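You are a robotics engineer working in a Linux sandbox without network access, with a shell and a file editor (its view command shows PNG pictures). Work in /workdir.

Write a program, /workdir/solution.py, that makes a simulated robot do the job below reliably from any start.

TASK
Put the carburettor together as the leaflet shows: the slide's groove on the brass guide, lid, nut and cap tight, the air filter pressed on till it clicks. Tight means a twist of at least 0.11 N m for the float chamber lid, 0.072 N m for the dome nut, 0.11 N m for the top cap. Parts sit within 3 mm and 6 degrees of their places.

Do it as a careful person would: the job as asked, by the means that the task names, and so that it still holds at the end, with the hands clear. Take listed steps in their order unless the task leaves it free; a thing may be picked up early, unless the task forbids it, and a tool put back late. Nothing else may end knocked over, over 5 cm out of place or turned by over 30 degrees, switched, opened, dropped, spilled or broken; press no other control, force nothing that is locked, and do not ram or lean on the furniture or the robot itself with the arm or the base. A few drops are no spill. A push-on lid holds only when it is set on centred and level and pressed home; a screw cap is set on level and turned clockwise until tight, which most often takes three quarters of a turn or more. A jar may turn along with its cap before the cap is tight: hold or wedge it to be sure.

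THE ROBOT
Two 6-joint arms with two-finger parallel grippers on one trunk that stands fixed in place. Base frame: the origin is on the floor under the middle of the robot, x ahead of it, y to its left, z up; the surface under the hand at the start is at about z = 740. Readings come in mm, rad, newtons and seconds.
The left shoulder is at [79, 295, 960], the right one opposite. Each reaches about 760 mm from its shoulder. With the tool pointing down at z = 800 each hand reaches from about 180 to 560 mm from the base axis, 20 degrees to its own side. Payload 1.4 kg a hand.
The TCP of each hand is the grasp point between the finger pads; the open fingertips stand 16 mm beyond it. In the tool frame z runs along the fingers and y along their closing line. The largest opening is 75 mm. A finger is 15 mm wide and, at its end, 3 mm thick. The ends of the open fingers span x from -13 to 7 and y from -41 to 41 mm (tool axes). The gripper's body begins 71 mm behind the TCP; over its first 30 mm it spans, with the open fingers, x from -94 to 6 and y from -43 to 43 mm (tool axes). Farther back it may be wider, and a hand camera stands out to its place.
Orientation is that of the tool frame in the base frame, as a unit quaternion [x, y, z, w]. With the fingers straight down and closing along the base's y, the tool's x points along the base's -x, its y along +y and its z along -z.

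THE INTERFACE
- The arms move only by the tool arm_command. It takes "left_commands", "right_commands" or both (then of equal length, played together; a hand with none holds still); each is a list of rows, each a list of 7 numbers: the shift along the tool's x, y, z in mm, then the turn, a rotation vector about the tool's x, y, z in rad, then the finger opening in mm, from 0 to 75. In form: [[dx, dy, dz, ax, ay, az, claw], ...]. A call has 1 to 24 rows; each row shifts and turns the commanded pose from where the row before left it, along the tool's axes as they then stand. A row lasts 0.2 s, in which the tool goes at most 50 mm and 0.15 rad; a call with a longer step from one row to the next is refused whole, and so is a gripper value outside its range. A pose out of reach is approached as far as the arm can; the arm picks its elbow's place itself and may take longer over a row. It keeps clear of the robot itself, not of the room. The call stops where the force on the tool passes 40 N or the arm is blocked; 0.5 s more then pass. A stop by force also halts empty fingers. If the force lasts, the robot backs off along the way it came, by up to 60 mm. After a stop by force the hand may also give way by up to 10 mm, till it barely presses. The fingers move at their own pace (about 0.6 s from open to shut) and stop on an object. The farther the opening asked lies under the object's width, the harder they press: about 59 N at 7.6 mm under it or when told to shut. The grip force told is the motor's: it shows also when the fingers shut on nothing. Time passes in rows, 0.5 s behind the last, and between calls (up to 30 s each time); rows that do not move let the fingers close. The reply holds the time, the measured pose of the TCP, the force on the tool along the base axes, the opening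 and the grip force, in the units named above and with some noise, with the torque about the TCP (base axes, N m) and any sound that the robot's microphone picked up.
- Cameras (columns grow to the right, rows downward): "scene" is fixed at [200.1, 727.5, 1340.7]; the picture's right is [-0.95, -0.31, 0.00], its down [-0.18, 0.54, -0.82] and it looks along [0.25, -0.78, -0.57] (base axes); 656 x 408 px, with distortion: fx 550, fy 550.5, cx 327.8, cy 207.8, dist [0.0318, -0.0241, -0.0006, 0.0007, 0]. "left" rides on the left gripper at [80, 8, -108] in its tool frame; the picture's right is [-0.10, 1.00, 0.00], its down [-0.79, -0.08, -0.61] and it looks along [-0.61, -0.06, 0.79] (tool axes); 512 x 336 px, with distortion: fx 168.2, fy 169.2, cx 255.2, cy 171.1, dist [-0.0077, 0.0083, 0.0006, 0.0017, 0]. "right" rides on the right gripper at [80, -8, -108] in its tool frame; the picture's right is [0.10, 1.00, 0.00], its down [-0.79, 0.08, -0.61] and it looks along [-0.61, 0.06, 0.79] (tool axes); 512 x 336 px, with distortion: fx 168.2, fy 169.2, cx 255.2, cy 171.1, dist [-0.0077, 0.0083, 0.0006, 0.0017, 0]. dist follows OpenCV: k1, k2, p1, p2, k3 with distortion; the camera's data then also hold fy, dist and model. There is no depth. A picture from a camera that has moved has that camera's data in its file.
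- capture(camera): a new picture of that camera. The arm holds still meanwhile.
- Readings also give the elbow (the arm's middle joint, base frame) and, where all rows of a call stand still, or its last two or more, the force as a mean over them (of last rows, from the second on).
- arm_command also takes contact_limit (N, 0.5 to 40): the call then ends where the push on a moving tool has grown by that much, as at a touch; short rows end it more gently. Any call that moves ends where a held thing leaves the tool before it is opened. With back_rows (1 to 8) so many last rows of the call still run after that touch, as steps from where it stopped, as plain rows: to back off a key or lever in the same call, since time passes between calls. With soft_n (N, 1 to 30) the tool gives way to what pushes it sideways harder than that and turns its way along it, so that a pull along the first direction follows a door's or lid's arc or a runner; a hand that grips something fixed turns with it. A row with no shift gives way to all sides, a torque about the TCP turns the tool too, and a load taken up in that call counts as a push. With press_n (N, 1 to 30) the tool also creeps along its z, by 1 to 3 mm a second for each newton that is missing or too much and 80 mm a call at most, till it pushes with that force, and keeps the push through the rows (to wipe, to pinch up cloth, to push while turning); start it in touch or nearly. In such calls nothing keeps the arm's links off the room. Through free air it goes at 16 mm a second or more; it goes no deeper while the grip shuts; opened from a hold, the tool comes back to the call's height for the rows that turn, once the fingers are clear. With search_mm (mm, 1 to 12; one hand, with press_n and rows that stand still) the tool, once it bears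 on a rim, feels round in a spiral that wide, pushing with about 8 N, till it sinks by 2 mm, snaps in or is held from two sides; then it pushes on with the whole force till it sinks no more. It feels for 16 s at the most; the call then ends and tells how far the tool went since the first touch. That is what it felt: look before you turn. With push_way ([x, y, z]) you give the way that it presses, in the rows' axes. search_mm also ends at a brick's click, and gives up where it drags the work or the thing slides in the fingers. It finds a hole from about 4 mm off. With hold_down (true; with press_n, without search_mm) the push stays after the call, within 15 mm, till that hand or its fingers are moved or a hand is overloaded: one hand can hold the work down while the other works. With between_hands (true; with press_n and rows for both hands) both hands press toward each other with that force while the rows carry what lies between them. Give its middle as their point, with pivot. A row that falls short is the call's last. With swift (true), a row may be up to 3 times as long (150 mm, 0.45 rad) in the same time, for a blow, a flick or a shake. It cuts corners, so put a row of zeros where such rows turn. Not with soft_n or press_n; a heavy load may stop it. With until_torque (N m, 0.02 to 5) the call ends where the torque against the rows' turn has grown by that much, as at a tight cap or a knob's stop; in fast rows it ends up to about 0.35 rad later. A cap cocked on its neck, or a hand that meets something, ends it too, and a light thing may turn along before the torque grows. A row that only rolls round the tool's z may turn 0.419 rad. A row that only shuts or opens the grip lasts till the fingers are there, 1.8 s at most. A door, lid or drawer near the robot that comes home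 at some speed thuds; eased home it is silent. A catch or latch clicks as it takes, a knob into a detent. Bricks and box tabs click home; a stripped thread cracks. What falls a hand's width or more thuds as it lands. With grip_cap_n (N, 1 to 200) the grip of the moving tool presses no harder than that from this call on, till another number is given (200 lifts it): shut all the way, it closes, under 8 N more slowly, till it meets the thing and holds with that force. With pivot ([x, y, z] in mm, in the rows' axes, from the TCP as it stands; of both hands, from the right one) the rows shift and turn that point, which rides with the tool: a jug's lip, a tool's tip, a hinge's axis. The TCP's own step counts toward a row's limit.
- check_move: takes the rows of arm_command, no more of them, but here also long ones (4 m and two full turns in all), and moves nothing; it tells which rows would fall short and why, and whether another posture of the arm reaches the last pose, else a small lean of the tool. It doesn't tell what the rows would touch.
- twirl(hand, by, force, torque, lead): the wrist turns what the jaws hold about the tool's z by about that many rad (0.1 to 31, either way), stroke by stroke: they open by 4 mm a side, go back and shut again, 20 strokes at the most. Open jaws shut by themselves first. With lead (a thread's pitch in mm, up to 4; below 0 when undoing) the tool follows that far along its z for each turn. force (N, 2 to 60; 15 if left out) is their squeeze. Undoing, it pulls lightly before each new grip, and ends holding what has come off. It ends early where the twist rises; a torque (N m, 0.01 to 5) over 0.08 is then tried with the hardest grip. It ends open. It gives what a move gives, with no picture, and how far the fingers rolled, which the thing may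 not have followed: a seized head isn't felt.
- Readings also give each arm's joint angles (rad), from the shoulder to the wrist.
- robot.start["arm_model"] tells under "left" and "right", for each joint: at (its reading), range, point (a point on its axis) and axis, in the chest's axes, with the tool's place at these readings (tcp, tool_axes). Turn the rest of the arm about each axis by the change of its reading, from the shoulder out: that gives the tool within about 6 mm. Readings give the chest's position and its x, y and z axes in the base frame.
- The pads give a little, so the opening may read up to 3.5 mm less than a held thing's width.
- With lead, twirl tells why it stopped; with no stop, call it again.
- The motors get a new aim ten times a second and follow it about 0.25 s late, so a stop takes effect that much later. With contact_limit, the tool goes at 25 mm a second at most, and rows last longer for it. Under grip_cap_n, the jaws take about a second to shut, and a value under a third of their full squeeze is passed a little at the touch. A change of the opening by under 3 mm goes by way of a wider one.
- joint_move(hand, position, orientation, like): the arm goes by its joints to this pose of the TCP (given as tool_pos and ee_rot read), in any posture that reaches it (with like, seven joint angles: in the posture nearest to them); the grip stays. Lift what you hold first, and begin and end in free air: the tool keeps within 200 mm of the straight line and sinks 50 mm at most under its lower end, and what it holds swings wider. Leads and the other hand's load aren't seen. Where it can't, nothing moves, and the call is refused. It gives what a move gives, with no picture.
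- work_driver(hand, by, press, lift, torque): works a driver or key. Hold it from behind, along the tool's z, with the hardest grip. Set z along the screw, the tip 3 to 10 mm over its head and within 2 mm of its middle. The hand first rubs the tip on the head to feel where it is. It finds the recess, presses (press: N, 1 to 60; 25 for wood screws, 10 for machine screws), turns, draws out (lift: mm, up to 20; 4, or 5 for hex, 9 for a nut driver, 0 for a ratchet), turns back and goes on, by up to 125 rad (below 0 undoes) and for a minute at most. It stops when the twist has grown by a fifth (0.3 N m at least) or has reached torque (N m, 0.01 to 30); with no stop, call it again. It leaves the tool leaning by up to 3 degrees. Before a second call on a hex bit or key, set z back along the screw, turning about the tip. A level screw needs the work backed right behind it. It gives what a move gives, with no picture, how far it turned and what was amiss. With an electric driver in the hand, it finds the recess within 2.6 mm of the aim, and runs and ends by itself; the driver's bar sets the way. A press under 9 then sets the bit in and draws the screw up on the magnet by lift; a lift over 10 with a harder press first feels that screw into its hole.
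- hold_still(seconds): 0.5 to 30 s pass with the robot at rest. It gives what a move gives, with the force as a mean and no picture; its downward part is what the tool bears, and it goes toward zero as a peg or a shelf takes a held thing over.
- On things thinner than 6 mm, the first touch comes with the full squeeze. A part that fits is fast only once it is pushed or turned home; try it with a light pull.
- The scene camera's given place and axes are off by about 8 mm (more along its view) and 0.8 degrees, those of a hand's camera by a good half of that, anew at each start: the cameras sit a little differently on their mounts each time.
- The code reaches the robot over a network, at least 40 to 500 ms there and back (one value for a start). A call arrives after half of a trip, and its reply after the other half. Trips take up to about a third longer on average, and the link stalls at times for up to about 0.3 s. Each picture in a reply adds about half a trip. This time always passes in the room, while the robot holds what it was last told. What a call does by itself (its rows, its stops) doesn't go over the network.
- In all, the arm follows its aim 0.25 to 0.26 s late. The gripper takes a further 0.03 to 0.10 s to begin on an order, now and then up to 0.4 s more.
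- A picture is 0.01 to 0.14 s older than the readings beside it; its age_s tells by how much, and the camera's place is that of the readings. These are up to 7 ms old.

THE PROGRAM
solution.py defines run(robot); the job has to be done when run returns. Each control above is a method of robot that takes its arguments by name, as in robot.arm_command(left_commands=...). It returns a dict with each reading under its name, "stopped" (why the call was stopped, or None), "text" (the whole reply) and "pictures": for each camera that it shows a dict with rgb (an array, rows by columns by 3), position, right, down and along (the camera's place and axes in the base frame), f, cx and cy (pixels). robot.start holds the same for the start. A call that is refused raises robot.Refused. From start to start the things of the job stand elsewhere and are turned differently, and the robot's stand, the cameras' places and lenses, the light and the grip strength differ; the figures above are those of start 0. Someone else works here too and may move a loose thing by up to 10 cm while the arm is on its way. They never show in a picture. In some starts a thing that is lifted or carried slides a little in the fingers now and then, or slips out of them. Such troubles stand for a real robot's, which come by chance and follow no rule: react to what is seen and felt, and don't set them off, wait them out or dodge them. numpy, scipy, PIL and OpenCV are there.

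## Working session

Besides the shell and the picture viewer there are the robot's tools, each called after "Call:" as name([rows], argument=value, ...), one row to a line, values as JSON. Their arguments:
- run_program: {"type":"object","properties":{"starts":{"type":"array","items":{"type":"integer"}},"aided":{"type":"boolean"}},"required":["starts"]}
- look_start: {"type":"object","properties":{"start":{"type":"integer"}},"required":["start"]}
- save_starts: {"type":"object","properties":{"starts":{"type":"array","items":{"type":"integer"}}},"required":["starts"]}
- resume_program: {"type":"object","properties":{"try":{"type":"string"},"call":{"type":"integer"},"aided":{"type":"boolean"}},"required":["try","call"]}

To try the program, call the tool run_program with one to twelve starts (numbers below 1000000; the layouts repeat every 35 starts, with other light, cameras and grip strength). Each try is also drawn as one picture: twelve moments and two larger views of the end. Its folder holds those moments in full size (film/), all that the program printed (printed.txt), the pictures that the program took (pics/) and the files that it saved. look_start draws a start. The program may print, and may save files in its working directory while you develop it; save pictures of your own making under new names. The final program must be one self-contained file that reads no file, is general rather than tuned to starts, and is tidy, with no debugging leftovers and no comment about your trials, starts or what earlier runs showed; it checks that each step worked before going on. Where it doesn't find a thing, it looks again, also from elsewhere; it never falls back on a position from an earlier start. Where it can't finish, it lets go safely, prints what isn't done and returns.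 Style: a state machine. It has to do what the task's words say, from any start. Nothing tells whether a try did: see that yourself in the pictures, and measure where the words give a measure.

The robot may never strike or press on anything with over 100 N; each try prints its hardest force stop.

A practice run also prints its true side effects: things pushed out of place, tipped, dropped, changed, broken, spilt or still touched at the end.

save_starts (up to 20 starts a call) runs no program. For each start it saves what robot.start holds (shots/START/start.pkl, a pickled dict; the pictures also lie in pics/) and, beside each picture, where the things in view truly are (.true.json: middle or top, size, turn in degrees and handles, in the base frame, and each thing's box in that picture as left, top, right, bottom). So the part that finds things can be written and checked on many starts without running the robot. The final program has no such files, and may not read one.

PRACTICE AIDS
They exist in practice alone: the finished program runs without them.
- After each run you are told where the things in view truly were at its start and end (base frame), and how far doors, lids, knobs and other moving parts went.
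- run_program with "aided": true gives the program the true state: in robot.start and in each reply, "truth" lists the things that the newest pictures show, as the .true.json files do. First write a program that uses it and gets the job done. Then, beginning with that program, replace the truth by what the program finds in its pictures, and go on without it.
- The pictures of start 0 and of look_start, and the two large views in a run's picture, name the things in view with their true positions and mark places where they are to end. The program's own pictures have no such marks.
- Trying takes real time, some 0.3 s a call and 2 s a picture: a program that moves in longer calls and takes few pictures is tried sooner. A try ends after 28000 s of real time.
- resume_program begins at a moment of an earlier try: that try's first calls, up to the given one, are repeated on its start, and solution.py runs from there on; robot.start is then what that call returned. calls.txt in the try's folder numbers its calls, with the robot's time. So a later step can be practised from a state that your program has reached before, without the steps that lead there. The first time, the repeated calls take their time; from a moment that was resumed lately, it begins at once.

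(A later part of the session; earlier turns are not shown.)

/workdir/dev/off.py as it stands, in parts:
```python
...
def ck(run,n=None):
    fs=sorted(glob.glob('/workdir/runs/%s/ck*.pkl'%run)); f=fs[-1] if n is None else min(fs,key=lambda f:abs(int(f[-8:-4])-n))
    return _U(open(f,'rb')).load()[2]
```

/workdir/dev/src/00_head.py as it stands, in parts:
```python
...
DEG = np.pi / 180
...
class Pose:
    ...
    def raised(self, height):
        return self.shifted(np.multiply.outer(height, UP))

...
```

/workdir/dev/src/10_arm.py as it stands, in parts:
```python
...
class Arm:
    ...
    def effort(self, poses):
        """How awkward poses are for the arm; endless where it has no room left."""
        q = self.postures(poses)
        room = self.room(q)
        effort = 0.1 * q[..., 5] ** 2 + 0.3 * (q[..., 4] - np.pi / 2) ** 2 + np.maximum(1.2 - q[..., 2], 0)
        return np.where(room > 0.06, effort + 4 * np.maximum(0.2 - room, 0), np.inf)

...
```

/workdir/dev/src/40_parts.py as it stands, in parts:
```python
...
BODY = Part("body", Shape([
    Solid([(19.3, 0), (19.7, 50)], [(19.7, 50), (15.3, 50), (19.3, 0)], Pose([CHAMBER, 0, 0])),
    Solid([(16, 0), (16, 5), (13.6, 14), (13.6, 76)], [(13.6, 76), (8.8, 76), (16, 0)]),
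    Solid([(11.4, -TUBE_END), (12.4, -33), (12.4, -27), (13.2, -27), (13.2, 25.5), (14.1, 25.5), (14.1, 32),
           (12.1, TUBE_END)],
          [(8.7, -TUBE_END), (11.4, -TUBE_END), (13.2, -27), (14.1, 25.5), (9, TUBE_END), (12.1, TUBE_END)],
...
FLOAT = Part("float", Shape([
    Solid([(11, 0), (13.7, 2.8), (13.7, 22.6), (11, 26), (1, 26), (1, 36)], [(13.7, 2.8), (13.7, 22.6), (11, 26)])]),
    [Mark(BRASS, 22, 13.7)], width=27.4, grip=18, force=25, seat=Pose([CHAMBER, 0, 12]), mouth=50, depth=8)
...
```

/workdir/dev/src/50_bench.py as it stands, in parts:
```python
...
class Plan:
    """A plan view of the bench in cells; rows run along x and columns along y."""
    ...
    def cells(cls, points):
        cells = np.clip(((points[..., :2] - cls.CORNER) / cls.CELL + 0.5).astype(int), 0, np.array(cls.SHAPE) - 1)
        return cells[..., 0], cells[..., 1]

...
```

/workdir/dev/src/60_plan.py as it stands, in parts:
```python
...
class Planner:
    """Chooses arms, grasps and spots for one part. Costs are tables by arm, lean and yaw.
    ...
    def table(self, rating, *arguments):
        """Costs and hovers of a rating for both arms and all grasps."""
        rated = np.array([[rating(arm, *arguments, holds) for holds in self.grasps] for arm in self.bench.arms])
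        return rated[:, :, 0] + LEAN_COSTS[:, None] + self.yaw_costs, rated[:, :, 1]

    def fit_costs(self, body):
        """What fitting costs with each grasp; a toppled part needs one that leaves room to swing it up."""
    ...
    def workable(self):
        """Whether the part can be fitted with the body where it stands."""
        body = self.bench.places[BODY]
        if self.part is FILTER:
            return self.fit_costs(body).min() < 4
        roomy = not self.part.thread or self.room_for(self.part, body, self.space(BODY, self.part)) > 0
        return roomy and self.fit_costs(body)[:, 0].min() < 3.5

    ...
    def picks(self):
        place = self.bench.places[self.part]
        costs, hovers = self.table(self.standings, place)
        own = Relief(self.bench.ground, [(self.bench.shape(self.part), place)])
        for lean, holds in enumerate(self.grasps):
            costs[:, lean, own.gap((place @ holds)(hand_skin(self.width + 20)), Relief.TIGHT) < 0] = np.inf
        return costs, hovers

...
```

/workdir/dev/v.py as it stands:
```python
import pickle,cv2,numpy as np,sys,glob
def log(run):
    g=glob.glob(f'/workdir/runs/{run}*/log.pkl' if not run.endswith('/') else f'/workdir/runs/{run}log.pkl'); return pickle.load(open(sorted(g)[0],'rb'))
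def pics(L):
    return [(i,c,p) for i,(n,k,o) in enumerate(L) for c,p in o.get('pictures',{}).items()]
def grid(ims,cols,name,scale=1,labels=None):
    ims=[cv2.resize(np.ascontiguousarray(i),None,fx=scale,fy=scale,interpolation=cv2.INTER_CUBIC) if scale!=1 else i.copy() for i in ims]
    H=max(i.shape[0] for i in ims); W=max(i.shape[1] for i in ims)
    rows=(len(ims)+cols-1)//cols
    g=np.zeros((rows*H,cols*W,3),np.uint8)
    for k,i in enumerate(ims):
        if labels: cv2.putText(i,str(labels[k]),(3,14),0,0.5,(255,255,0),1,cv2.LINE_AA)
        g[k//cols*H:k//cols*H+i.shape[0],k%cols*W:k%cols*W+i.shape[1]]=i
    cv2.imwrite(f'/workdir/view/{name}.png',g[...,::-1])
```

```bash
cd /workdir/dev; sed -n '/^def seen_edges/,$p' src/30_shape.py; grep -n "def \|^class " src/40_parts.py; sed -n '/^class Part/,/^def /p' src/40_parts.py | head -120
```

```text
def seen_edges(view, shape, pose, screens=()):
    """A shape's visible edge points, their pixels and their normals in a view."""
    points, tangents = shape.edges(pose.inverse()(view.pose.p))
    world = pose(points)
    pixels = view.project(world)
    along = unit(view.project(world + 0.2 * tangents @ pose.R.T) - pixels)
    seen = view.shows(world)
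    for screen, place in screens:
        if length((place.p - pose.p)[:2]) < screen.radius + shape.radius + 80:
            seen &= ~screen.hides(place.inverse()(world), place.inverse()(view.pose.p))
    return points[seen], pixels[seen], np.c_[-along[seen, 1], along[seen, 0]]


def edge_strength(view, pixels, normals):
    """How sharply the colour changes across the normals, and along them."""
    slopes = view.sample(view.slopes[0], pixels), view.sample(view.slopes[1], pixels)
    x, y = normals[..., :1], normals[..., 1:]
    return (np.linalg.norm(slopes[0] * x + slopes[1] * y, axis=-1),
            np.linalg.norm(slopes[1] * x - slopes[0] * y, axis=-1))


def edge_score(view, pixels, normals):
    across, along = edge_strength(view, pixels, normals)
    return np.tanh(across / 0.1) - np.tanh(along / 0.1)


def edge_totals(views, shape, pose, others, screens=()):
    """How well the shape lies on the views' edges at each of other poses near the given one."""
    totals = np.zeros(len(others.p))
    for view in views:
        points, _, normals = seen_edges(view, shape, pose, screens)
        if len(points) > 10:
            totals += edge_score(view, view.project(others(points)), normals).sum(1)
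    return totals


def best_of(views, shape, pose, others, screens=()):
    totals = edge_totals(views, shape, pose, others, screens)
    return others[totals.argmax()] if totals.any() else pose


def shifted_by(pose, shifts):
    return Pose(pose.p + shifts, np.tile(pose.R, (len(shifts), 1, 1)))


def turned_by(pose, angles, centre=None):
    """The pose turned by each angle about an upright axis through its own place, or through centre."""
    centre, R = pose.p if centre is None else centre, about_z(angles)
    return Pose(centre + R @ (pose.p - centre), R @ pose.R)


def level_shifts(reach, cell):
    ticks = np.arange(-reach, reach + cell / 2, cell)
    return np.array([[x, y, 0] for x in ticks for y in ticks if x * x + y * y <= 1.1 * reach * reach])


def edge_misses(view, pixels, normals, reach):
    """How far along its normal each point's nearest clear edge lies, and how much it counts."""
    ticks = np.arange(-reach - 0.5, reach + 0.51, 0.25)
    across, along = edge_strength(view, pixels[:, None] + normals[:, None] * ticks[:, None], normals[:, None])
    middle = across[:, 1:-1]
    peak = (middle >= across[:, :-2]) & (middle > across[:, 2:]) & (middle > 1.3 * along[:, 1:-1])
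    worth = peak * np.tanh(middle / 0.12) * np.exp(-0.5 * (ticks[1:-1] / reach) ** 2)
    row, at = np.arange(len(pixels)), worth.argmax(1) + 1
    before, top, after = across[row, at - 1], across[row, at], across[row, at + 1]
    fine = np.clip((after - before) / (2 * (2 * top - before - after) + 1e-9), -0.5, 0.5)
    return ticks[at] + 0.25 * fine, (worth.max(1) > 0) * np.tanh(top / 0.1)


LEVEL = (20, 20, 0, 0, 0, 0)              # a round thing that stands on a known height
LEVEL_TURNED = (20, 20, 0, 0, 0, 200)     # one whose turn shows as well


def refine(views, shape, pose, spread, expected=None, axes=np.eye(3), screens=(), reaches=(2.5, 1.5, 1.5, 1, 1)):
    """Moves a shape onto the edges in the views.

    spread tells how far it may stray from expected along and about axes (turns times LEVER).
    Returns the pose and the share of its edge points that lie on edges."""
    expected = expected or pose
    freedom = np.kron(np.eye(2), axes) * np.array(spread, float)
    share = 0.0
    for reach in reaches:
        rows, misses, worths = [], [], []
        for view in views:
            points, pixels, normals = seen_edges(view, shape, pose, screens)
            if len(points) > 5:
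                miss, worth = edge_misses(view, pixels, normals, reach)
                world = pose(points)
                slope = np.stack([((view.project(world + 0.1 * way) - pixels) * normals).sum(1) / 0.1
                                  for way in np.eye(3)], 1)
                rows.append(np.c_[slope, np.cross(world - pose.p, slope) / LEVER] @ freedom)
                misses.append(miss)
                worths.append(worth)
        if not rows:
            return pose, 0.0
        A, miss, worth = np.vstack(rows), np.concatenate(misses), np.concatenate(worths)
        strayed, step = np.linalg.pinv(freedom) @ expected.step_to(pose), np.zeros(6)
        for _ in range(3):
            left = miss - A @ step
            weight = (worth / (1 + (left / (0.35 * reach)) ** 2) / 0.6 ** 2)[:, None]
            step = np.linalg.solve(A.T @ (weight * A) + np.eye(6), (weight * A).T @ miss - strayed)
        pose = pose.stepped(freedom @ step)
        share = float((worth * (np.abs(left) < 0.6)).sum() / max(len(left), 40))
    return pose, share


# The edges of a finger that its camera sees against the bench, and how far a camera may be off its mount.
FINGER_EDGES = [((7, 2.5, 14), (7, 4.5, 3), 7), ((7.3, 2.6, -1), (6.7, 20.6, -44), 24),
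                ((-12, -0.2, 5.8), (-50, 2.5, -35.7), 20)]
MOUNT_SPREAD = np.array([4, 4, 5, 1, 1, 1])


def finger_edges(view, mount):
    """Points on the fingers' edges in the tool frame, their pixels and their normals."""
    lines = [(np.linspace(*edge) + [0, view.opening / 2, 0]) * [1, side, 1]
             for edge in FINGER_EDGES for side in (-1, 1)]
    along = np.vstack([unit(np.gradient(view.project(line, mount), axis=0)) for line in lines])
    points = np.vstack(lines)
    return points, view.project(points, mount), np.c_[-along[:, 1], along[:, 0]]


def fit_mount(views, given):
    """Where the camera truly sits on its hand, from the fingers in its pictures."""
    shifts = np.mgrid[-10:11, -9:10, -14:15].reshape(3, -1).T.astype(float)
    score = -0.02 * (shifts ** 2).sum(1)
    for view in views[:4]:
        points, _, normals = finger_edges(view, given)
        score += edge_score(view, view.project(points - shifts[:, None], given), normals).sum(1)
    mount = given.shifted(shifts[score.argmax()])
    for reach in (2, 2, 1.5, 1, 1):
        rows, misses = [np.diag(1 / MOUNT_SPREAD)], [-given.step_to(mount) / MOUNT_SPREAD]
        for view in views:
            points, pixels, normals = finger_edges(view, mount)
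            miss, worth = edge_misses(view, pixels, normals, reach)
            weight = np.sqrt(worth / (1 + (miss / (0.3 * reach)) ** 2) / len(views)) / 0.5
            slope = [((view.project(points, mount.stepped(0.01 * way)) - pixels) * normals).sum(1) / 0.01
                     for way in np.eye(6)]
            rows.append((slope * weight).T)
            misses.append(miss * weight)
        mount = mount.stepped(np.linalg.lstsq(np.vstack(rows), np.concatenate(misses), rcond=None)[0])
    return mount


9:class Mark:
12:    def __init__(self, colour, height, radius, x=0.0, around=0.6):
19:class Part:
36:    def at_height(self, height):
39:    def may_topple(self, tilt, middle, mark):
41:        def resting(angle):
115:def colour_scores(views, masks, marks, places):
130:def turned_places(centres, yaws):
135:def peaks(scores, keys, apart, count=10):
144:def settle(views, part, shape, place, reach, screens):
158:def find(views, part, shape, centres, known):
185:def nearest_views(views, point, count=5):
190:def groove_scores(view, place, screens=()):
194:    def ring(radius, height):
211:def groove_turn(scores):
class Part:
    """What a part looks like, how it is held and where it goes; places are in the body's frame."""
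    name: str
    shape: Shape
    marks: list
    width: float                 # between the fingers
    grip: float                  # height of the pads over its foot
    force: float                 # of the grip, N
    seat: Pose = field(default_factory=Pose)     # of its foot when it is home
    mouth: float = 0.0           # height at which its foot meets the bore, stud or thread
    depth: float = 0.0           # how far the hand takes it past the mouth
    thread: float = 0.0          # rad from the first bite to its seat
    keyed: bool = False          # whether its turn matters
    lopsided: bool = False       # whether its outline shows its turn
    twin: "Part" = None          # the same part toppled, or standing again
    righted: Pose = None         # of a toppled part: the frame that is set upright to stand it up

    def at_height(self, height):
        return Pose([self.seat.p[0], 0, height])

    def may_topple(self, tilt, middle, mark):
        """Gives the part its twin, which lies with its top toward x and is gripped at its middle."""
        def resting(angle):
            R = turn([0, angle, 0])
            return Pose([-middle * np.sin(angle), 0, -(self.shape.skin @ R[2]).min()], R)

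        pose = resting(tilt)
        height = pose(middle * UP)[2]
        self.twin = Part("toppled " + self.name, Shape([solid.moved(pose) for solid in self.shape.solids]),
                         [Mark(self.marks[0].colour, height, mark, around=0.3)], self.width, height, self.force,
                         keyed=True, lopsided=True, twin=self, righted=pose @ resting(tilt - RIGHTING).inverse())


ALONG_X, ALONG_Y = turn([0, np.pi / 2, 0]), turn([-np.pi / 2, 0, 0])

# The body's origin is under the tower; x points to the brass screw and the guide, -y out of the intake.
CHAMBER, TUBE_HEIGHT, TUBE_END = -46.0, 33.7, 34.0
DOME = [(7 * np.cos(angle), 9.3 + 7 * np.sin(angle)) for angle in np.linspace(0, np.pi / 2, 7)]

BODY = Part("body", Shape([
    Solid([(19.3, 0), (19.7, 50)], [(19.7, 50), (15.3, 50), (19.3, 0)], Pose([CHAMBER, 0, 0])),
    Solid([(16, 0), (16, 5), (13.6, 14), (13.6, 76)], [(13.6, 76), (8.8, 76), (16, 0)]),
    Solid([(11.4, -TUBE_END), (12.4, -33), (12.4, -27), (13.2, -27), (13.2, 25.5), (14.1, 25.5), (14.1, 32),
           (12.1, TUBE_END)],
          [(8.7, -TUBE_END), (11.4, -TUBE_END), (13.2, -27), (14.1, 25.5), (9, TUBE_END), (12.1, TUBE_END)],
          Pose([0, 0, TUBE_HEIGHT], ALONG_Y)),
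    Solid([(2, 12), (2, 20), (4.3, 20), (4.3, 24.4)], [(4.3, 24.4)], Pose([0, 0, 28.8], ALONG_X))]),
    [Mark(GREY, 75, 13.6, around=0.4), Mark(GREY, 49, 19.7, CHAMBER), Mark(GREY, 40, 13.6, around=0)],
    width=27.2, grip=64, force=55, keyed=True, lopsided=True)
FLOAT = Part("float", Shape([
    Solid([(11, 0), (13.7, 2.8), (13.7, 22.6), (11, 26), (1, 26), (1, 36)], [(13.7, 2.8), (13.7, 22.6), (11, 26)])]),
    [Mark(BRASS, 22, 13.7)], width=27.4, grip=18, force=25, seat=Pose([CHAMBER, 0, 12]), mouth=50, depth=8)
LID = Part("lid", Shape([
    Solid([(15, 0), (15, 5.2), (20.8, 5.2), (20.8, 13.6), (9, 13.6), (9, 14.8), (3.8, 14.8), (3.8, 34)],
          [(20.8, 5.2), (20.8, 13.6), (3.8, 34)])]),
    [Mark(GREY, 13, 20.8), Mark(BRASS, 28, 3, around=0.3)],
    width=41.6, grip=12, force=45, seat=Pose([CHAMBER, 0, 45]), mouth=50, depth=2, thread=1080 * DEG)
UNION = Part("union", Shape([
    Solid([(8.8, 0), (8.8, 9.9), (8.1, 10.8)], [(8.8, 0), (8.8, 9.9), (3.9, 10.8)]),
    Solid([(2.7, -23), (2.7, -8)], [(2.7, -23)], Pose([0, 0, 5.8], ALONG_X))]),
    [Mark(GREEN, 8, 8.8), Mark(GREEN, 6, 2.5, -17, around=0.3)],
    width=17.6, grip=8.5, force=25, seat=Pose([CHAMBER, 0, 61]), mouth=79, depth=16, keyed=True, lopsided=True)
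NUT = Part("nut", Shape([Solid([(7.4, 0), (7.4, 9)] + DOME, [(7.4, 0)])]), [Mark(BRASS, 8, 7)],
           width=14.5, grip=10.5, force=45, seat=Pose([CHAMBER, 0, 71.8]), mouth=79, depth=1, thread=2180 * DEG)
SLIDE = Part("slide", Shape([Solid([(8.5, 0), (8.5, 30), (2.9, 30), (2.9, 33)], [(8.5, 0), (8.5, 30)])]),
             [Mark(GREY, 30, 8.5, around=0.8)],
             width=17, grip=26, force=25, seat=Pose([0, 0, 24]), mouth=76, depth=15, keyed=True)
SPRING = Part("spring", Shape([Solid([(6, 0), (6, 30)], [(5.5, 0), (5.5, 30)])]),
              [Mark(WIRE, 22, 5.5), Mark(WIRE, 8, 5.5)],
              width=12, grip=25, force=12, seat=Pose([0, 0, 54]), mouth=76, depth=13)
CAP = Part("cap", Shape([
    Solid([(16.6, 0), (16.6, 9.6), (13.2, 14), (9.2, 18), (3.5, 20), (3.5, 25), (2.2, 25), (2.2, 29)],
          [(16.6, 0), (16.6, 9.6)])]),
    [Mark(GREY, 9, 16.6), Mark(BRASS, 24, 2.5, around=0.3)],
    width=33.2, grip=8, force=45, seat=Pose([0, 0, 70]), mouth=76, depth=3, thread=1080 * DEG)
FILTER = Part("filter", Shape([
    Solid([(17, 0), (17, 9.6), (24.6, 9.6), (24.6, 10.8), (23.7, 10.8), (23.7, 25), (24.6, 25), (24.6, 26),
           (12, 27.3), (0, 28)], [(17, 0), (24.6, 9.6), (24.6, 25.5)])]),
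    [Mark(GREY, 26, 24.6, around=0.8)],
    width=48, grip=18, force=50, seat=Pose([0, -27, TUBE_HEIGHT], ALONG_Y.T @ about_z(-np.pi / 2)))

STEPS = [FLOAT, LID, UNION, NUT, SLIDE, SPRING, CAP, FILTER]           # in the leaflet's order
BY_LOOKS = [BODY, FILTER, UNION, LID, CAP, FLOAT, NUT, SLIDE, SPRING]  # the easiest to tell first
HIDDEN = (FLOAT, SLIDE)                                                # out of sight once they are home

FLOAT.may_topple(90 * DEG, 13, 13)
LID.may_topple(130 * DEG, 9.4, 15)
NUT.may_topple(90 * DEG, 8, 7)
SLIDE.may_topple(90 * DEG, 15, 9)
SPRING.may_topple(90 * DEG, 15, 7)
CAP.may_topple(127 * DEG, 5, 12)
FILTER.may_topple(90 * DEG, 18, 14)


# ---------------------------------------------------------------- finding parts

def colour_scores(views, masks, marks, places):
```

```bash
cd /workdir/dev; cat src/60_plan.py
```

```text
# ---------------------------------------------------------------- planning

PAD = np.array([0, 0, 10.0])                 # where the pads bear, in the tool frame
YAWS = np.arange(24) * 15 * DEG
LEANS = np.array([0, 20, -20, 35, 50]) * DEG     # leaning reaches farther; the filter is held at the last
LEAN_COSTS = np.array([0, 0.4, 0.7, 0.9, 1.6])
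SPOUT_COSTS = np.tile([0, 0.5] + [np.inf] * 9 + [0.5], 2)     # by yaw: the fingers keep off the union's spout
LYING_COSTS = np.tile([0] + [np.inf] * 11, 2)                 # and they take a toppled part across its axis
SPARE = 24.0                                 # how much wider than a part the fingers come down
STROKE_SPARE = 14.0                          # how much wider they go back between two strokes
OWN_SIDE = 215.0                             # how far a hand may cross the middle: the other arm is parked there
PUSH_GAP = 20.0                              # between the filter's seat and the place from which it is aimed

# The body's footprint as discs (x, y, radius), and the hand that holds it by the engine end of its tube.
FOOTPRINT = np.array([(0, 0, 25), (CHAMBER, 0, 22), (0, 22, 18), (0, -22, 18)])
BRACE = Pose([0, 23.7, 28], tool_axes(-90 * DEG, 40 * DEG)) @ Pose(-PAD)
BRACE_OPENING, BRACE_RUN = 42.0, 55.0


def grasps(height, lean):
    """Poses of the tool for each of YAWS, in the frame of a part that is gripped at a height."""
    R = tool_axes(YAWS, lean)
    return Pose(UP * max(height, 2 + 6 * np.cos(lean) + 7 * abs(np.sin(lean))) - R @ PAD, R)


PUSH_GRASP = grasps(FILTER.grip, LEANS[-1])[0]


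@dataclass
class Station:
    """A pose of a tool, and the height over it from which the arm may swing away."""
    arm: Arm
    pose: Pose
    hover: float


@dataclass
class Stroke:
    """Where a hand starts to turn a part, in the frame of that part's seat, and how far it can go."""
    arm: Arm
    grasp: Pose
    span: float
    hover: float


@dataclass
class Errand:
    """A part, where it is gripped, and the place on the mat that it goes to (None: onto the body)."""
    part: Part
    grasp: Station
    spot: Pose = None


class Planner:
    """Chooses arms, grasps and spots for one part. Costs are tables by arm, lean and yaw.

    without: a thing that is thought away; reserved: points over which the mat is to stay free."""

    def __init__(self, bench, part, without=None, reserved=np.zeros((0, 3))):
        self.bench, self.part, self.reserved = bench, part, reserved
        self.relief, self.bare = bench.relief(part, without), Relief(bench.ground, [])
        self.width, self.grip = bench.handle(part)
        self.grasps = [grasps(self.grip, lean) for lean in LEANS]
        self.yaw_costs = SPOUT_COSTS if part is UNION else LYING_COSTS if part.righted else 0

    def space(self, *but):
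        """How far each cell of the mat lies from its edge and from the things on it."""
        free = (self.bench.relief(*but).widened[Relief.TIGHT] < TABLE + 1) & self.bench.mat
        free[Plan.cells(self.reserved)] = False
        return Plan.inside(free)

    def rate(self, arm, tools, opening, carried=None, least_hover=None):
        """The cost of each pose of the tool and the hover that it needs; carried is the load's skin there."""
        costs, hovers = arm.effort(tools), np.zeros(len(tools.p))
        live = np.flatnonzero(np.isfinite(costs))
        points = tools[live](hand_skin(opening))
        tight, fair, wide = (self.relief.gap(points, margin) < 0 for margin in Relief.MARGINS)
        astray = (points[..., 1] * np.sign(arm.base[1])).min(1) < -OWN_SIDE
        off_stand = arm.stand_gap(arm.postures(tools[live]), opening) - self.bench.stand_margin
        costs[live] += np.where(tight | astray | (off_stand < 0), np.inf,
                                0.8 * fair + 0.3 * wide + 0.1 * np.maximum(20 - off_stand, 0))
        if least_hover is not None:
            hovers[live] = np.maximum(self.relief.hover(points), max(least_hover, self.relief.hover(carried)))
            costs = costs + arm.effort(tools.raised(hovers)) / 2
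        return costs, hovers

    def standings(self, arm, place, holds):
        """Rates holding the part at a place on the bench."""
        skin = place(self.bench.shape(self.part).skin)
        return self.rate(arm, place @ holds, min(self.width + SPARE, 75), skin, 45)

    def spans(self, arm, body, holds):
        """The cost of starting a clockwise stroke at each yaw, and the stroke's greatest length."""
        costs = self.rate(arm, body @ self.part.seat @ holds, self.width + STROKE_SPARE)[0]
        stretch = np.cumsum([np.roll(costs, back) for back in range(9)], 0)
        steps = np.maximum(np.isfinite(stretch).sum(0) - 1, 0)
        mean = stretch[steps, np.arange(len(costs))] / (steps + 1)
        return np.where(steps >= 3, mean + 0.15 * (8 - steps), np.inf), steps * YAWS[1]

    def fittings(self, arm, body, holds):
        """Rates holding the part as deep in the body as the hand takes it."""
        part = self.part
        foot = body @ part.at_height(part.mouth - part.depth)
        costs, hovers = self.rate(arm, foot @ holds, self.width + STROKE_SPARE, foot(part.shape.skin), part.depth + 25)
        return costs + (self.spans(arm, body, holds)[0] if part.thread else 0), hovers

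    def table(self, rating, *arguments):
        """Costs and hovers of a rating for both arms and all grasps."""
        rated = np.array([[rating(arm, *arguments, holds) for holds in self.grasps] for arm in self.bench.arms])
        return rated[:, :, 0] + LEAN_COSTS[:, None] + self.yaw_costs, rated[:, :, 1]

    def fit_costs(self, body):
        """What fitting costs with each grasp; a toppled part needs one that leaves room to swing it up."""
        costs = np.full((2, len(LEANS), len(YAWS)), np.inf)
        if self.part.righted:
            costs[:, LEANS.argmin(), 0] = costs[:, LEANS.argmax(), len(YAWS) // 2] = 0
        elif self.part is FILTER:
            costs[:, -1] = [[self.push_cost(arm, body)] for arm in self.bench.arms]
        else:
            leans = 1 if self.part.thread else 2
            costs[:, :leans] = self.table(self.fittings, body)[0][:, :leans]
        return costs

    # -- where the body has to stand

    def push_efforts(self, arm, bodies):
        other, waiting = self.bench.other(arm), bodies @ FILTER.seat @ PUSH_GRASP.raised(PUSH_GAP)
        return (arm.effort(bodies @ FILTER.seat @ PUSH_GRASP) + arm.effort(waiting.raised(40))
                + other.effort(bodies @ BRACE) + other.effort(bodies @ BRACE @ Pose([0, 0, -BRACE_RUN])))

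    def push_cost(self, arm, body):
        """The cost of pushing the filter on with one arm while the other holds the body."""
        other, effort = self.bench.other(arm), self.push_efforts(arm, body)
        if np.isinf(effort):
            return np.inf
        pushing, bracing = body @ FILTER.seat @ PUSH_GRASP, body @ BRACE
        gap = gap_between(arm, arm.postures(pushing), other, other.postures(bracing))
        points = np.vstack([pushing(hand_skin(75)), bracing(hand_skin(BRACE_OPENING))])
        off_stand = min(hand.stand_gap(hand.postures(pose[None]), 75)[0] for hand, pose in
                        ((arm, pushing @ Pose([0, 0, -50])), (other, bracing @ Pose([0, 0, -BRACE_RUN]))))
        clear = self.bare.gap(points, Relief.WIDE) > 0 and off_stand > self.bench.stand_margin + 10
        return effort + 0.02 * max(60 - gap, 0) if clear and gap > 20 else np.inf

    def work_efforts(self, step, bodies):
        """How awkward this step and the next ones are with the body at each of the places."""
        if step is FILTER:
            return np.min([self.push_efforts(arm, bodies) for arm in self.bench.arms], 0)
        efforts = []
        for arm in self.bench.arms:
            outward = np.arctan2(*(bodies.p - arm.base).T[1::-1])
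            tools = [Pose(bodies([[x, 0, 150]])[:, 0], tool_axes(outward)) for x in (0, CHAMBER)]
            if step in (FLOAT, LID):
                tools += [bodies @ LID.seat @ grasps(LID.grip + 40, 0)[yaw] for yaw in (9, 15)]
            efforts.append(sum(arm.effort(tool) for tool in tools))
        return np.min(efforts, 0) + 0.2 * np.minimum(np.max(efforts, 0), 5)

    def room_for(self, step, bodies, space):
        """How far the body stays from other things, also when it turns along at the end of the next thread."""
        screwed = [part for part in STEPS[STEPS.index(step):] if part.thread][:1]
        discs = [FOOTPRINT * [1, 1, 0]]
        for part in screwed:
            discs += [part.seat.p + (discs[0] - part.seat.p) @ about_z(angle * DEG) for angle in (25, 50)]
        return (space[Plan.cells(bodies(np.vstack(discs)))] - np.tile(FOOTPRINT[:, 2], len(discs))).min(-1)

    def workable(self):
        """Whether the part can be fitted with the body where it stands."""
        body = self.bench.places[BODY]
        if self.part is FILTER:
            return self.fit_costs(body).min() < 4
        roomy = not self.part.thread or self.room_for(self.part, body, self.space(BODY, self.part)) > 0
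        return roomy and self.fit_costs(body)[:, 0].min() < 3.5

    # -- errands

    def picks(self):
        place = self.bench.places[self.part]
        costs, hovers = self.table(self.standings, place)
        own = Relief(self.bench.ground, [(self.bench.shape(self.part), place)])
        for lean, holds in enumerate(self.grasps):
            costs[:, lean, own.gap((place @ holds)(hand_skin(self.width + 20)), Relief.TIGHT) < 0] = np.inf
        return costs, hovers

    def chained(self, costs, then):
        """The cost of each grasp with what follows it; a round part may be turned at will in between."""
        return costs + (then if self.part.keyed else then.min(2, keepdims=True))

    def station(self, place, costs, hovers):
        """The cheapest grasp of the part at a place."""
        arm, lean, yaw = best = np.unravel_index(costs.argmin(), costs.shape)
        return Station(self.bench.arms[arm], place @ self.grasps[lean][yaw], hovers[best])

    def errand(self, costs, hovers, spot=None):
        return Errand(self.part, self.station(self.bench.places[self.part], costs, hovers), spot)

    def free_spots(self):
        """Places on the mat with room for the part, the handiest first."""
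        spots = np.array([(x, y, TABLE) for x in range(240, 560, 20) for y in range(-200, 201, 20)], float)
        spots = spots[self.space(self.part)[Plan.cells(spots)] > self.bench.shape(self.part).radius + 14]
        return [Pose(spot) for spot in sorted(spots, key=lambda spot: np.hypot(spot[0] - 370, 0.7 * spot[1]))]

    def part_errand(self, aside=False):
        """Takes the part to the body, or first to a spot from which that can be done, or only aside."""
        picks, hovers = self.picks()
        fits = np.zeros(picks.shape) if aside else self.fit_costs(self.bench.places[BODY])
        direct = self.chained(picks, fits) + (np.inf if aside else 0)
        options = [(direct.min() - 3, direct, None)] if np.isfinite(direct.min()) else []
        for spot in self.free_spots() if direct.min() > 4 and np.isfinite(picks.min()) else []:
            there, best = self.table(self.standings, spot)[0], (np.inf, None, None)
            for steps, yaw in enumerate(YAWS if self.part.keyed else [0.0]):
                turned = np.roll(there, -steps, 2)
                first = self.chained(picks, turned)
                total = first.min() + self.chained(turned, fits).min()
                best = min(best, (total, first, spot @ Pose(R=about_z(yaw))), key=lambda option: option[0])
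            options += [best] if np.isfinite(best[0]) else []
            if len(options) >= 10:
                break
        if not options:
            return None
        _, costs, spot = min(options, key=lambda option: option[0])
        return self.errand(costs, hovers, spot)

    def body_errand(self, step):
        """Takes the body to where a step can be done, or at least nearer to the middle."""
        picks, hovers = self.picks()
        picks[:, -1] = np.inf
        centres = np.array([(x, y, TABLE) for x in range(290, 500, 10) for y in range(-180, 181, 10)], float)
        bodies = turned_places(centres, YAWS)
        room = self.room_for(step, bodies, self.space(BODY))
        bodies, room = bodies[room > 5], room[room > 5]
        carry = np.min([picks[i, lean, yaw] + arm.effort(bodies @ self.grasps[lean][yaw].raised(45))
                        for i, arm in enumerate(self.bench.arms) for lean, yaw in np.argwhere(np.isfinite(picks[i]))]
                       + [np.full(len(room), np.inf)], 0)
        off_middle = np.hypot(bodies.p[:, 0] - 390, bodies.p[:, 1]) / 100
        efforts = self.work_efforts(step, bodies)
        ranks = np.minimum(efforts, 20 + 5 * off_middle) + 0.3 * off_middle + carry / 3 + 2 / room
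        for index in np.argsort(ranks)[:np.isfinite(ranks).sum()]:
            body = bodies[index]
            if step is FILTER and efforts[index] < 20 and min(self.push_cost(arm, body) for arm in self.bench.arms) > 3.5:
                continue
            costs = self.chained(picks, self.table(self.standings, body)[0])
            if np.isfinite(costs.min()):
                return self.errand(costs, hovers, body)
        return None

    def clearing_errand(self):
        """Takes away a thing that keeps the hands from the part."""
        places = self.bench.places
        for other in sorted(places, key=lambda other: length(places[other].p - places[self.part].p))[1:]:
            costs, hovers = Planner(self.bench, self.part, without=other).picks()
            if np.isfinite(costs.min()):
                hand = self.station(places[self.part], costs, hovers).pose(hand_skin(75))
                planner = Planner(self.bench, other, reserved=hand[hand[:, 2] < TABLE + 110])
                step = self.part.twin if self.part.righted else self.part
                errand = planner.body_errand(step) if other is BODY else planner.part_errand(aside=True)
                if errand:
                    return errand
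        return None

    def next_errand(self):
        """The errand that brings the part nearer to its seat."""
        if self.part.righted or self.workable():
            errand = self.part_errand() or self.clearing_errand()
        else:
            errand = Planner(self.bench, BODY).body_errand(self.part)
        if not errand:
            raise Trouble(f"no arm can bring the {self.part.name} and the body together")
        return errand

    def stroke(self, arm=None):
        """The best way to turn the part on its thread, or the way from where an arm's hand is."""
        body = self.bench.places[BODY]
        costs, hovers = self.table(self.fittings, body)
        index, yaw = np.unravel_index(costs[:, 0].argmin(), costs[:, 0].shape)
        if arm:
            index = self.bench.arms.index(arm)
            yaw = round((arm.pose.yaw + np.pi - body.yaw) / YAWS[1]) % len(YAWS)
        arm = self.bench.arms[index]
        span = self.spans(arm, body, self.grasps[0])[1][yaw]
        return Stroke(arm, self.grasps[0][yaw], max(span, 2 * YAWS[1]), hovers[index, 0, yaw])

    def regrasp(self):
        """The station for gripping the part where it sits on the body."""
        place = self.bench.places[BODY] @ self.bench.fitted[self.part]
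        costs, hovers = self.table(self.standings, place)
        costs[:, 2:] = np.inf
        return self.station(place, costs, hovers) if np.isfinite(costs.min()) else None

    # -- with the part in a hand

    def delivery(self, load, spot=None, any_turn=False):
        """The station that puts a held part on a spot or into the body, or None."""
        holds = turned_by(load.hold.inverse(), YAWS, np.zeros(3))
        if spot is None:
            place = self.bench.places[BODY] @ self.part.at_height(self.part.mouth - self.part.depth)
            costs, hovers = self.fittings(load.arm, self.bench.places[BODY], holds.raised(3))
        else:
            place = spot
            costs, hovers = self.standings(load.arm, spot, holds.raised(6))
            if self.relief.gap(spot.raised(3)(self.bench.shape(self.part).skin), Relief.TIGHT) < 0:
                return None
        best = 0 if self.part.keyed and not any_turn else costs.argmin()
        return Station(load.arm, place @ holds[best], hovers[best]) if np.isfinite(costs[best]) else None
```

```bash
cd /workdir/dev; sed -n '115,217p' src/40_parts.py; cat off.py | head -90; cat t34.py
```

```text
def colour_scores(views, masks, marks, places):
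    """How well the marks' colours show with the part at each of the places."""
    score = 0
    for mark in marks:
        points, sums, counts = places(mark.points), 0, 0
        for view, free in zip(views, masks):
            pixels = view.project(points)
            nearness = (200 / np.linalg.norm(places.p - view.pose.p, axis=1))[:, None] ** 2
            weight = view.sample(free, pixels) * nearness
            sums, counts = sums + view.likeness(mark.colour, pixels) * weight, counts + weight
        inside, around = (sums[:, part].sum(1) / (counts[:, part].sum(1) + 0.5) for part in (slice(7), slice(7, 15)))
        score = score + np.maximum(inside - mark.around * around, 0) / len(marks)
    return score


def turned_places(centres, yaws):
    """Upright poses at each centre with each yaw."""
    return Pose(np.repeat(centres, len(yaws), 0), about_z(np.tile(yaws, len(centres))))


def peaks(scores, keys, apart, count=10):
    """The indices of the best scores whose keys lie apart."""
    scores, found = scores.copy(), []
    while len(found) < count and scores.max(initial=0) > 0.08:
        found.append(scores.argmax())
        scores[np.linalg.norm(keys - keys[found[-1]], axis=1) < apart] = 0
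    return found


def settle(views, part, shape, place, reach, screens):
    """Moves a standing part onto its edges; returns the place and the share of edges that fit."""
    place = best_of(views, shape, place, shifted_by(place, level_shifts(reach, 1.2)), screens)
    if not part.lopsided:
        return refine(views, shape, place, LEVEL, screens=screens)
    for _ in range(4):
        before = place.yaw
        place = best_of(views, shape, place, turned_by(place, np.arange(-14, 15) * DEG), screens)
        place = best_of(views, shape, place, shifted_by(place, level_shifts(2.4, 0.8)), screens)
        if abs(wrap(place.yaw - before)) < 5 * DEG:
            break
    return refine(views, shape, place, LEVEL_TURNED, screens=screens)


def find(views, part, shape, centres, known):
    """The likeliest place of a standing part among the centres, the share of its edges that fit, and how sure it is."""
    best = (None, 0.0, 0.0)
    if not len(centres):
        return best
    masks = [view.free_of(known) for view in views]
    places = turned_places(centres, [0.0])
    scores = colour_scores(views, masks, part.marks[:1] if part.lopsided else part.marks, places)
    places = places[peaks(scores, centres, 14)]
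    if part.righted and len(places.p):
        places = turned_places(places.p[:4], np.arange(0, 360, 15) * DEG)
        totals = [edge_totals(nearest_views(views, place.p, 3), shape, place, shifted_by(place, level_shifts(7, 1.4)),
                              known).max() for place in places]
        places = places[np.argsort(totals)[-8:]]
    elif part.lopsided and len(places.p):
        places = turned_places(places.p, np.arange(0, 360, 8) * DEG)
        scores = colour_scores(views, masks, part.marks, places)
        places = places[peaks(scores, np.c_[places.p, 30 * places.R[:, 0]], 14, 16)]
    for place in places:
        near = nearest_views(views, place.p + UP * shape.height / 2)
        place, share = settle(near, part, shape, place, 7 if part.righted else 3 + shape.radius / 8, known)
        sure = share * colour_scores(views, masks, part.marks, place[None])[0]
        best = max(best, (place, share, sure), key=lambda found: found[2])
        if DEBUG is not None: DEBUG.append((part.name, place, share, sure)) #dev
    return best


def nearest_views(views, point, count=5):
    return sorted((view for view in views if view.shows(point[None])[0]),
                  key=lambda view: length(view.pose.p - point))[:count]


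def groove_scores(view, place, screens=()):
    """How much a view speaks for each turn of the slide, in steps of 2 degrees from its present one."""
    free = view.free_of(screens)

    def ring(radius, height):
        pixels = view.project(place(circle(radius, height, 180)))
        tones = np.stack([view.sample(image, pixels) for image in (view.light, view.red, view.yellow)], 1)
        seen = view.sample(free, pixels)
        return [(np.roll(tones, shift, 0), np.roll(seen, shift) > 0.9) for shift in (0, 14, -14)]

    (middle, a), (before, b), (after, c) = ring(7.2, 30)
    notch = np.minimum(before - middle, after - middle)[:, 0] + 3 * np.minimum(middle - before, middle - after)[:, 1]
    score = np.tanh(notch / 0.4) * (a & b & c)
    facing = circle(1, 0, 180) @ unit(place.inverse()(view.pose.p) * [1, 1, 0])
    for height in (6, 12, 18, 24):
        (middle, a), (before, b), (after, c) = ring(7.8, height)
        bar = np.minimum(before - middle, after - middle)[:, 0]
        score += 0.4 * np.tanh(bar / 0.4) * (a & b & c) * np.clip(2.5 * (facing - 0.4), 0, 1)
    return np.maximum(score, -0.2) * (200 / length(view.pose.p - place.p)) ** 2


def groove_turn(scores):
    """The turn that the scores speak for, and by how much it beats any other."""
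    scores = sum(np.roll(scores, shift) for shift in range(-3, 4)) / 7
    best = scores.argmax()
    return wrap(best * 2 * DEG), scores[best] - np.roll(scores, -best)[15:-15].max()


import sys,glob,pickle,json,time; sys.path.insert(0,'/workdir/dev')
from v import grid,log,pics
for f in sorted(glob.glob('/workdir/dev/src/*.py')): exec(compile(open(f).read(),f,'exec'))
np.set_printoptions(precision=2, suppress=True, linewidth=170)
SURV=[0,1,9,13,16,17,19,20,21,23,31,33]
def truth(s):
    T={}
    for f in glob.glob(f'/workdir/shots/{s%35}/pics/*.true.json'):
        for t in json.load(open(f))['things']: T[t['name'].split()[-1]]=t
    return T
class FakeRobot:
    def __init__(s,L): s.start=L[0][2]
def load_views(L,sides=('left','right')):
    link=Link(FakeRobot(L)); arms={s:Arm(link,s) for s in sides}; cast={s:grey_of_gripper(L[0][2]['pictures'][s]) for s in arms}; V=[]
    for i,(n,k,o) in enumerate(L):
        if 'left_tool_pos' in o: link.readings=o
        if 'aim' in o: arms[[x[:-9] for x in k if x.endswith('_commands')][0]].aim=o['aim']
        if n=='capture' and k['camera'] in arms:
            a=arms[k['camera']]; v=View(o['pictures'][a.side],a); v.i=i; V.append(v)
    return list(arms.values()),V
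def show(v): return np.clip(255*(v.rgb/255)**.75,0,255).astype(np.uint8)
def upright(v,X,half=30,px=8):
    X=np.array(X,float); a=X-v.pose.p; d=length(a); a/=d; r=unit(np.cross(a,UP)); dn=np.cross(a,r)
    u,w=np.meshgrid(np.arange(-half*px,half*px)/px,np.arange(-half*px,half*px)/px)
    uv=v.project(X+u[...,None]*r+w[...,None]*dn).astype(np.float32)
    im=cv2.remap(show(v),uv,None,cv2.INTER_CUBIC)
    def pr(P):
        Y=np.array(P)-v.pose.p; return np.stack([Y@r,Y@dn],-1)/(Y@a)[...,None]*d*px+half*px
    return im,pr
def draw(im,pts,col=(0,255,255),r=12):
    for p in np.reshape(pts,(-1,2)):
        if np.isfinite(p).all() and np.abs(p).max()<1e4: cv2.circle(im,tuple(int(v) for v in np.round(p*16)),r,col,-1,cv2.LINE_AA,4)
def tpose(n,t): return standing(*t['centre'][:2],t['yaw']*DEG)@Pose({'body':[21,-4,0],'union':[7,0,0]}.get(n,[0,0,0]))
def near(V,X,n):
    ok=[v for v in V if v.shows(np.array([X],float))[0]]
    return sorted(ok,key=lambda v:length(v.pose.p-X))[:n]
def overlay(v,things,X,half=30,px=6):
    im,pr=upright(v,X,half,px)
    for shape,pose in things: draw(im,pr(pose(seen_edges(v,shape,pose)[0])))
    return im
def survey(s):
    arms,V=load_views(log('007_start%d/'%s)); A,poses=pickle.load(open('/workdir/dev/cal%d.pkl'%s,'rb'))
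    for a,(e,m) in zip(arms,A): a.errors=e; a.seen_mount=Pose(*m)
    V=[v for v in V if v.i in poses]
    for v in V: v.pose=Pose(*poses[v.i])
    return arms,V
def true_places(s): return {n:Pose(*p) for n,p in pickle.load(open('/workdir/dev/places%d.pkl'%s,'rb')).items()}
def note(*a): pass
DEBUG=None
def bench_for(s,arms=None,V=None):
    if arms is None: arms,V=survey(s)
    B=Bench.__new__(Bench); B.link=arms[0].link; B.arms=arms; B.map=None; B.load=None; B.fitted={}; B.assembly=BODY.shape; B.stand_margin=20
    B.mat,B.ground=map_ground(V); PL=true_places(s); B.places={p:PL[p.name] for p in BY_LOOKS}; return B

def records(run):
    f=open('/workdir/runs/%s/views.pkl'%run,'rb'); R=[]
    while True:
        try: R.append(pickle.load(f))
        except EOFError: return R
PART={p.name:p for p in BY_LOOKS}
class FakeArm:
    def __init__(s,r): s.side=r['side']; s.q=r['q']; s.opening=r['opening']; s.mount=Pose(*r['mount']); s.cast=r['cast']; s.pose=Pose(*r['pose'])@s.mount.inverse()
import functools,os
@functools.lru_cache(None)
def picmap(run):
    d='/workdir/runs/%s/'%run; ns=sorted(r['n'] for r in records(run))
    fs=sorted((f[:-4] for f in os.listdir(d+'pics') if f.endswith('.png') and not f.startswith('000') and 'scene' not in f),key=lambda f:int(f.split('_')[0]))
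    calls=[int(l.split()[0]) for l in open(d+'calls.txt') if l.split()[-1]=='capture']
    if len(calls)==len(fs): return dict(zip(calls,[d+'pics/'+f for f in fs]))
    return dict(zip(ns[::-1],[d+'pics/'+f for f in fs[::-1]]))
def view_of(run,r):
    f=picmap(run)[r['n']]; pic=json.load(open(f+'.json')); pic['rgb']=cv2.imread(f+'.png')[...,::-1]
    v=View(pic,FakeArm(r)); v.n=r['n']; return v
def bench_of(r,v=None):
    B=Bench.__new__(Bench); B.places={PART[n]:Pose(*p) for n,p in r['places'].items()}; B.fitted={PART[n]:Pose(*p) for n,p in r['fitted'].items()}
    B.assembly=B.assembled(); B.groove=np.zeros(180); B.mat=np.ones(Plan.SHAPE,bool); B.ground=np.full(Plan.SHAPE,TABLE,np.float32); B.load=Load(PART[r['load'][0]],v.arm,Pose(*r['load'][2])) if r['load'] and v and r['load'][1]==r['side'] else None
    return B
def snap(*a): pass
def versus(*a): return ''
def moves(run):
    last={}
    for r in records(run):
        for n,t in r['truth'].items():
            if n not in PART: continue
            c=np.array(t['centre'][:2]+[t['foot_top_z'][0]])
            if n in last and n not in r['fitted'] and not(r['load'] and r['load'][0]==n) and last[n][3]!=n and (length(c-last[n][0])>4 or abs(t['tilt']-last[n][2])>5) and not (n=='body' and r['state']=='SCREW'):
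                print('  ',run,n,'calls',last[n][1],r['n'],r['state'],r['step'],last[n][0],'->',c,'tilt',t['tilt'])
            last[n]=(c,r['n'],t['tilt'],r['load'] and r['load'][0])
class _Dummy:
    Refused=KeyError
from off import *
run,side,a,b=sys.argv[1],sys.argv[2],int(sys.argv[3]),int(sys.argv[4])
f=open('/workdir/runs/%s/calls.pkl'%run,'rb'); J=[0,1,3,4,5,6]; last=None
np.set_printoptions(precision=0,suppress=True)
while True:
    try: n,name,state,o,arms=pickle.load(f)
    except EOFError: break
    if a<=n<=b and name=='arm_command':
        q=np.array(o[side+'_joint angles'])[J]*1000; aim,bias,fr=[x*1000 for x in arms[side]]
        if last is None: print('q',q,'fr',fr)
        else: print(n,'daim',aim-last[1],'dq',q-last[0],'lag',aim-q,'bias',bias,'p',['%.1f'%x for x in np.array(o[side+'_tool_pos'])-last[2]])
        last=(q,aim,np.array(o[side+'_tool_pos']))
```

```bash
cd /workdir; for s in 10; do grep -v "^   search\|^   sight" runs/037_start$s/log.txt | cut -c1-220 | head -60; done; grep -c . runs/037_start*/log.txt
```

```text
   0     0 SURVEY float
  35   106    search body [618.    9.3] 0.56 0.40
  35   106    search filter [542.1 132.5] 0.69 0.65
  35   106    search union [475.3 154.3] 0.72 0.49
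  35   106    search lid [574.8 266. ] 0.60 0.24
  35   106    search cap [423.7 -75.7] 0.72 0.48
  35   106    search float [476.2 206.1] 0.66 0.40
  35   106    search nut [370.   55.1] 0.49 0.29
  35   106    search toppled nut [369.7  53.5] 0.24 0.15
  35   106    search slide [494.5  54.2] 0.55 0.41
  35   106    groove 142 conf 1.42
  35   106    groove 2 conf 2.06
  35   106    groove 2 conf 3.16
  35   106    groove 0 conf 3.77
  35   106    groove 0 conf 4.58
  35   106    groove -2 conf 5.08
  35   106    groove 0 conf 5.31
  35   106    groove 0 conf 5.72
  35   106    search spring [350.8 -24.6] 0.70 0.39
  35   106    12 views [('body', 'vs(8.0 -0.9 0.0 y-1)'), ('filter', 'vs(9.1 -0.5 0.0)'), ('union', 'vs(8.8 -0.2 0.4 y-0)'), ('lid', 'vs(9.8 1.0 0.0)'), ('cap', 'vs(7.7 -0.7 0.5)'), ('float', 'vs(9.2 0.1 0.0)'), ('nut', 
  35   106 CHOOSE float
  35   106 TROUBLE CHOOSE no arm can bring the float and the body together
  35   106 RECOVER float
  39   136 CHOOSE float
  39   136 TROUBLE CHOOSE no arm can bring the float and the body together
  39   136 RECOVER float
  43   141 CHOOSE float
  43   141 SURVEY float
  75   242    search body [617.9   9.1] 0.54 0.38
  75   242    search filter [542.1 132.6] 0.63 0.59
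  75   242    search union [475.4 154.2] 0.72 0.51
  75   242    search lid [574.7 265.9] 0.55 0.22
  75   242    search cap [423.7 -75.8] 0.70 0.45
  75   242    search float [476.2 206.2] 0.62 0.44
  75   242    search nut [370.1  55. ] 0.52 0.32
  75   242    search slide [494.7  54.1] 0.56 0.49
  75   242    groove 154 conf 0.85
  75   242    groove -4 conf 2.39
  75   242    groove 0 conf 3.96
  75   242    groove 0 conf 4.19
  75   242    groove 0 conf 4.96
  75   242    groove 0 conf 5.27
  75   242    groove 0 conf 5.60
  75   242    groove 0 conf 5.66
  75   242    search spring [350.8 -24.6] 0.56 0.36
  75   242    12 views [('body', 'vs(7.9 -1.1 0.0 y-0)'), ('filter', 'vs(9.1 -0.4 0.0)'), ('union', 'vs(8.9 -0.3 0.4 y-0)'), ('lid', 'vs(9.7 0.9 0.0)'), ('cap', 'vs(7.7 -0.8 0.5)'), ('float', 'vs(9.2 0.2 0.0)'), ('nut', 
  75   242 CHOOSE float
  75   242 TROUBLE CHOOSE no arm can bring the float and the body together
  75   242 RECOVER float
  79   257 CHOOSE float
  79   257 TROUBLE CHOOSE no arm can bring the float and the body together
  79   257 RECOVER float
  83   262 CHOOSE float
  83   262 SURVEY float
 119   369    search body [ 453.7 -176.1] 0.09 0.05
 119   369    search body [647.4   4.2] 0.10 0.06
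 119   369    search filter [542.  132.4] 0.67 0.62
 119   369    search union [475.3 154.3] 0.68 0.43
 119   369    search lid [574.7 266. ] 0.58 0.25
 119   369    search cap [424.  -75.7] 0.74 0.50
runs/037_start1/log.txt:266
runs/037_start10/log.txt:105
runs/037_start11/log.txt:481
runs/037_start13/log.txt:198
runs/037_start14/log.txt:629
runs/037_start15/log.txt:424
runs/037_start16/log.txt:148
runs/037_start4/log.txt:522
runs/037_start6/log.txt:684
runs/037_start7/log.txt:644
runs/037_start8/log.txt:699
runs/037_start9/log.txt:183
```

```bash
cd /workdir/dev; sed -n '90,140p' off.py; ls ../runs/037_start10/; cat t19.py
```

```text
    Refused=KeyError
class _U(pickle.Unpickler):
    def persistent_load(s,i): return _Dummy() if i=='robot' else globals()[i[2:]]
def ck(run,n=None):
    fs=sorted(glob.glob('/workdir/runs/%s/ck*.pkl'%run)); f=fs[-1] if n is None else min(fs,key=lambda f:abs(int(f[-8:-4])-n))
    return _U(open(f,'rb')).load()[2]
calls.pkl
calls.txt
ck0035.pkl
ck0039.pkl
ck0075.pkl
ck0079.pkl
ck0119.pkl
ck0158.pkl
film
film.png
log.txt
pics
printed.txt
solution.py
views.pkl
# dry-run of the planner over the layouts
from off import *
import off
B=bench_for(0); G={s:pickle.load(open('ground%d.pkl'%s,'rb')) for s in SURV}
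def layout(s):
    T=truth(s); B.fitted={}; B.assembly=BODY.shape
    if s in G:
        B.mat,B.ground=G[s]; PL=true_places(s); B.places={p:PL[p.name] for p in BY_LOOKS}
        for p in (SLIDE,): B.places[p]=Pose(B.places[p].p,about_z(T[p.name]['yaw']*DEG))
        return
    B.places={p:tpose(p.name,T[p.name]) for p in BY_LOOKS}; c=np.array([P.p for P in B.places.values()]); m=(c.max(0)+c.min(0))/2
    X,Y=np.mgrid[:Plan.SHAPE[0],:Plan.SHAPE[1]]*2+Plan.CORNER[:,None,None]; B.mat=(abs(X-m[0])<170)&(abs(Y-m[1])<210)
    B.ground=np.float32(TABLE+np.clip(1.9*(X-(T['leaflet']['centre'][0]-96 if 'leaflet' in T and T['leaflet']['name'][0]=='c' else m[0]+230)),0,270))
def tag(st): return '%s%d'%(st.arm.side[0].upper(),round(np.arcsin(st.pose.R[2,0])/-DEG))
rng=np.random.default_rng(0)
for s in eval(sys.argv[1]):
    layout(s); out=''; t=time.time(); n=0
    try:
        for part in STEPS:
            for k in range(6):
                e=Planner(B,part).next_errand(); n+=1
                P=B.places.pop(e.part); P=P if e.part.keyed else Pose(P.p,about_z(heading(e.grasp.pose.R[:,1])-np.pi/2)); L=Load(e.part,e.grasp.arm,e.grasp.pose.inverse()@P)
                if e.part is FILTER and e.spot is None: out+=' fil:'+tag(e.grasp); break
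                st=Planner(B,e.part).delivery(L,e.spot); assert st,'no delivery '+e.part.name
                if e.spot is None:
                    out+=' %s:%s'%(part.name[:3],tag(st))
                    if part.thread:
                        pl=Planner(B,part); c,sp=pl.spans(L.arm,B.places[BODY],pl.grasps[0]); out+='/%d'%round(sp[c.argmin()]/DEG)
                        B.places[BODY]=B.places[BODY].turned_about(B.places[BODY](part.seat.p),-UP*rng.uniform(10,45)*DEG)
                    break
                B.places[e.part]=Q=st.pose@L.hold; out+=' (%s %s'%(e.part.name[:3],tag(st))+(' %d,%d/%d)'%(*Q.p[:2],Q.yaw/DEG) if e.part is BODY else ')')
            else: raise Trouble('loop')
            B.put_on(part,part.seat)
    except (Trouble,AssertionError) as e: out+=' FAIL '+str(e)
    print(s,n,out,'%.0fs'%(time.time()-t),flush=True)
```

```bash
cd /workdir/dev; cat > t35.py <<'E'
from off import *
J=ck('037_start10',35); B=J.bench
print({p.name:(P.p[:2],round(P.yaw/DEG)) for p,P in B.places.items()})
pl=Planner(B,BODY); picks,hov=pl.picks()
print(np.isfinite(picks).sum(2))
place=B.places[BODY]
for a in B.arms:
    print(a.side,[int(np.isfinite(a.effort(place@h)).sum()) for h in pl.grasps],[int(np.isfinite(a.effort((place@h).raised(45))).sum()) for h in pl.grasps])
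c,h=pl.table(pl.standings,place); print(np.isfinite(c).sum(2)); print(h.max(2))
print(B.ground[Plan.cells(np.array([[x,10,0.] for x in range(600,760,10)]))])
print('workable',Planner(B,FLOAT).workable(), Planner(B,FLOAT).fit_costs(place).min(2))
E
python t35.py
```

```text
{'body': (array([618.  ,   9.26]), 0), 'filter': (array([542.08, 132.47]), 0), 'union': (array([475.32, 154.3 ]), 111), 'lid': (array([574.8 , 266.01]), 0), 'cap': (array([423.73, -75.73]), 0), 'float': (array([476.21, 206.08]), 0), 'nut': (array([369.99,  55.14]), 0), 'slide': (array([494.48,  54.16]), 144), 'spring': (array([350.83, -24.59]), 0)}
[[0 0 0 0 6]
 [0 0 0 0 7]]
left [0, 0, 0, 0, 6] [0, 0, 0, 0, 6]
right [0, 0, 0, 3, 7] [0, 0, 0, 0, 7]
[[0 0 0 0 6]
 [0 0 0 0 7]]
[[ 0.  0.  0.  0. 45.]
 [ 0.  0.  0. 45. 45.]]
[740.  740.  740.  740.  740.  740.  747.  762.  777.  792.  808.4 827.4 846.4 865.4 884.4 903.4]
workable False [[inf inf inf inf inf]
 [inf inf inf inf inf]]
```

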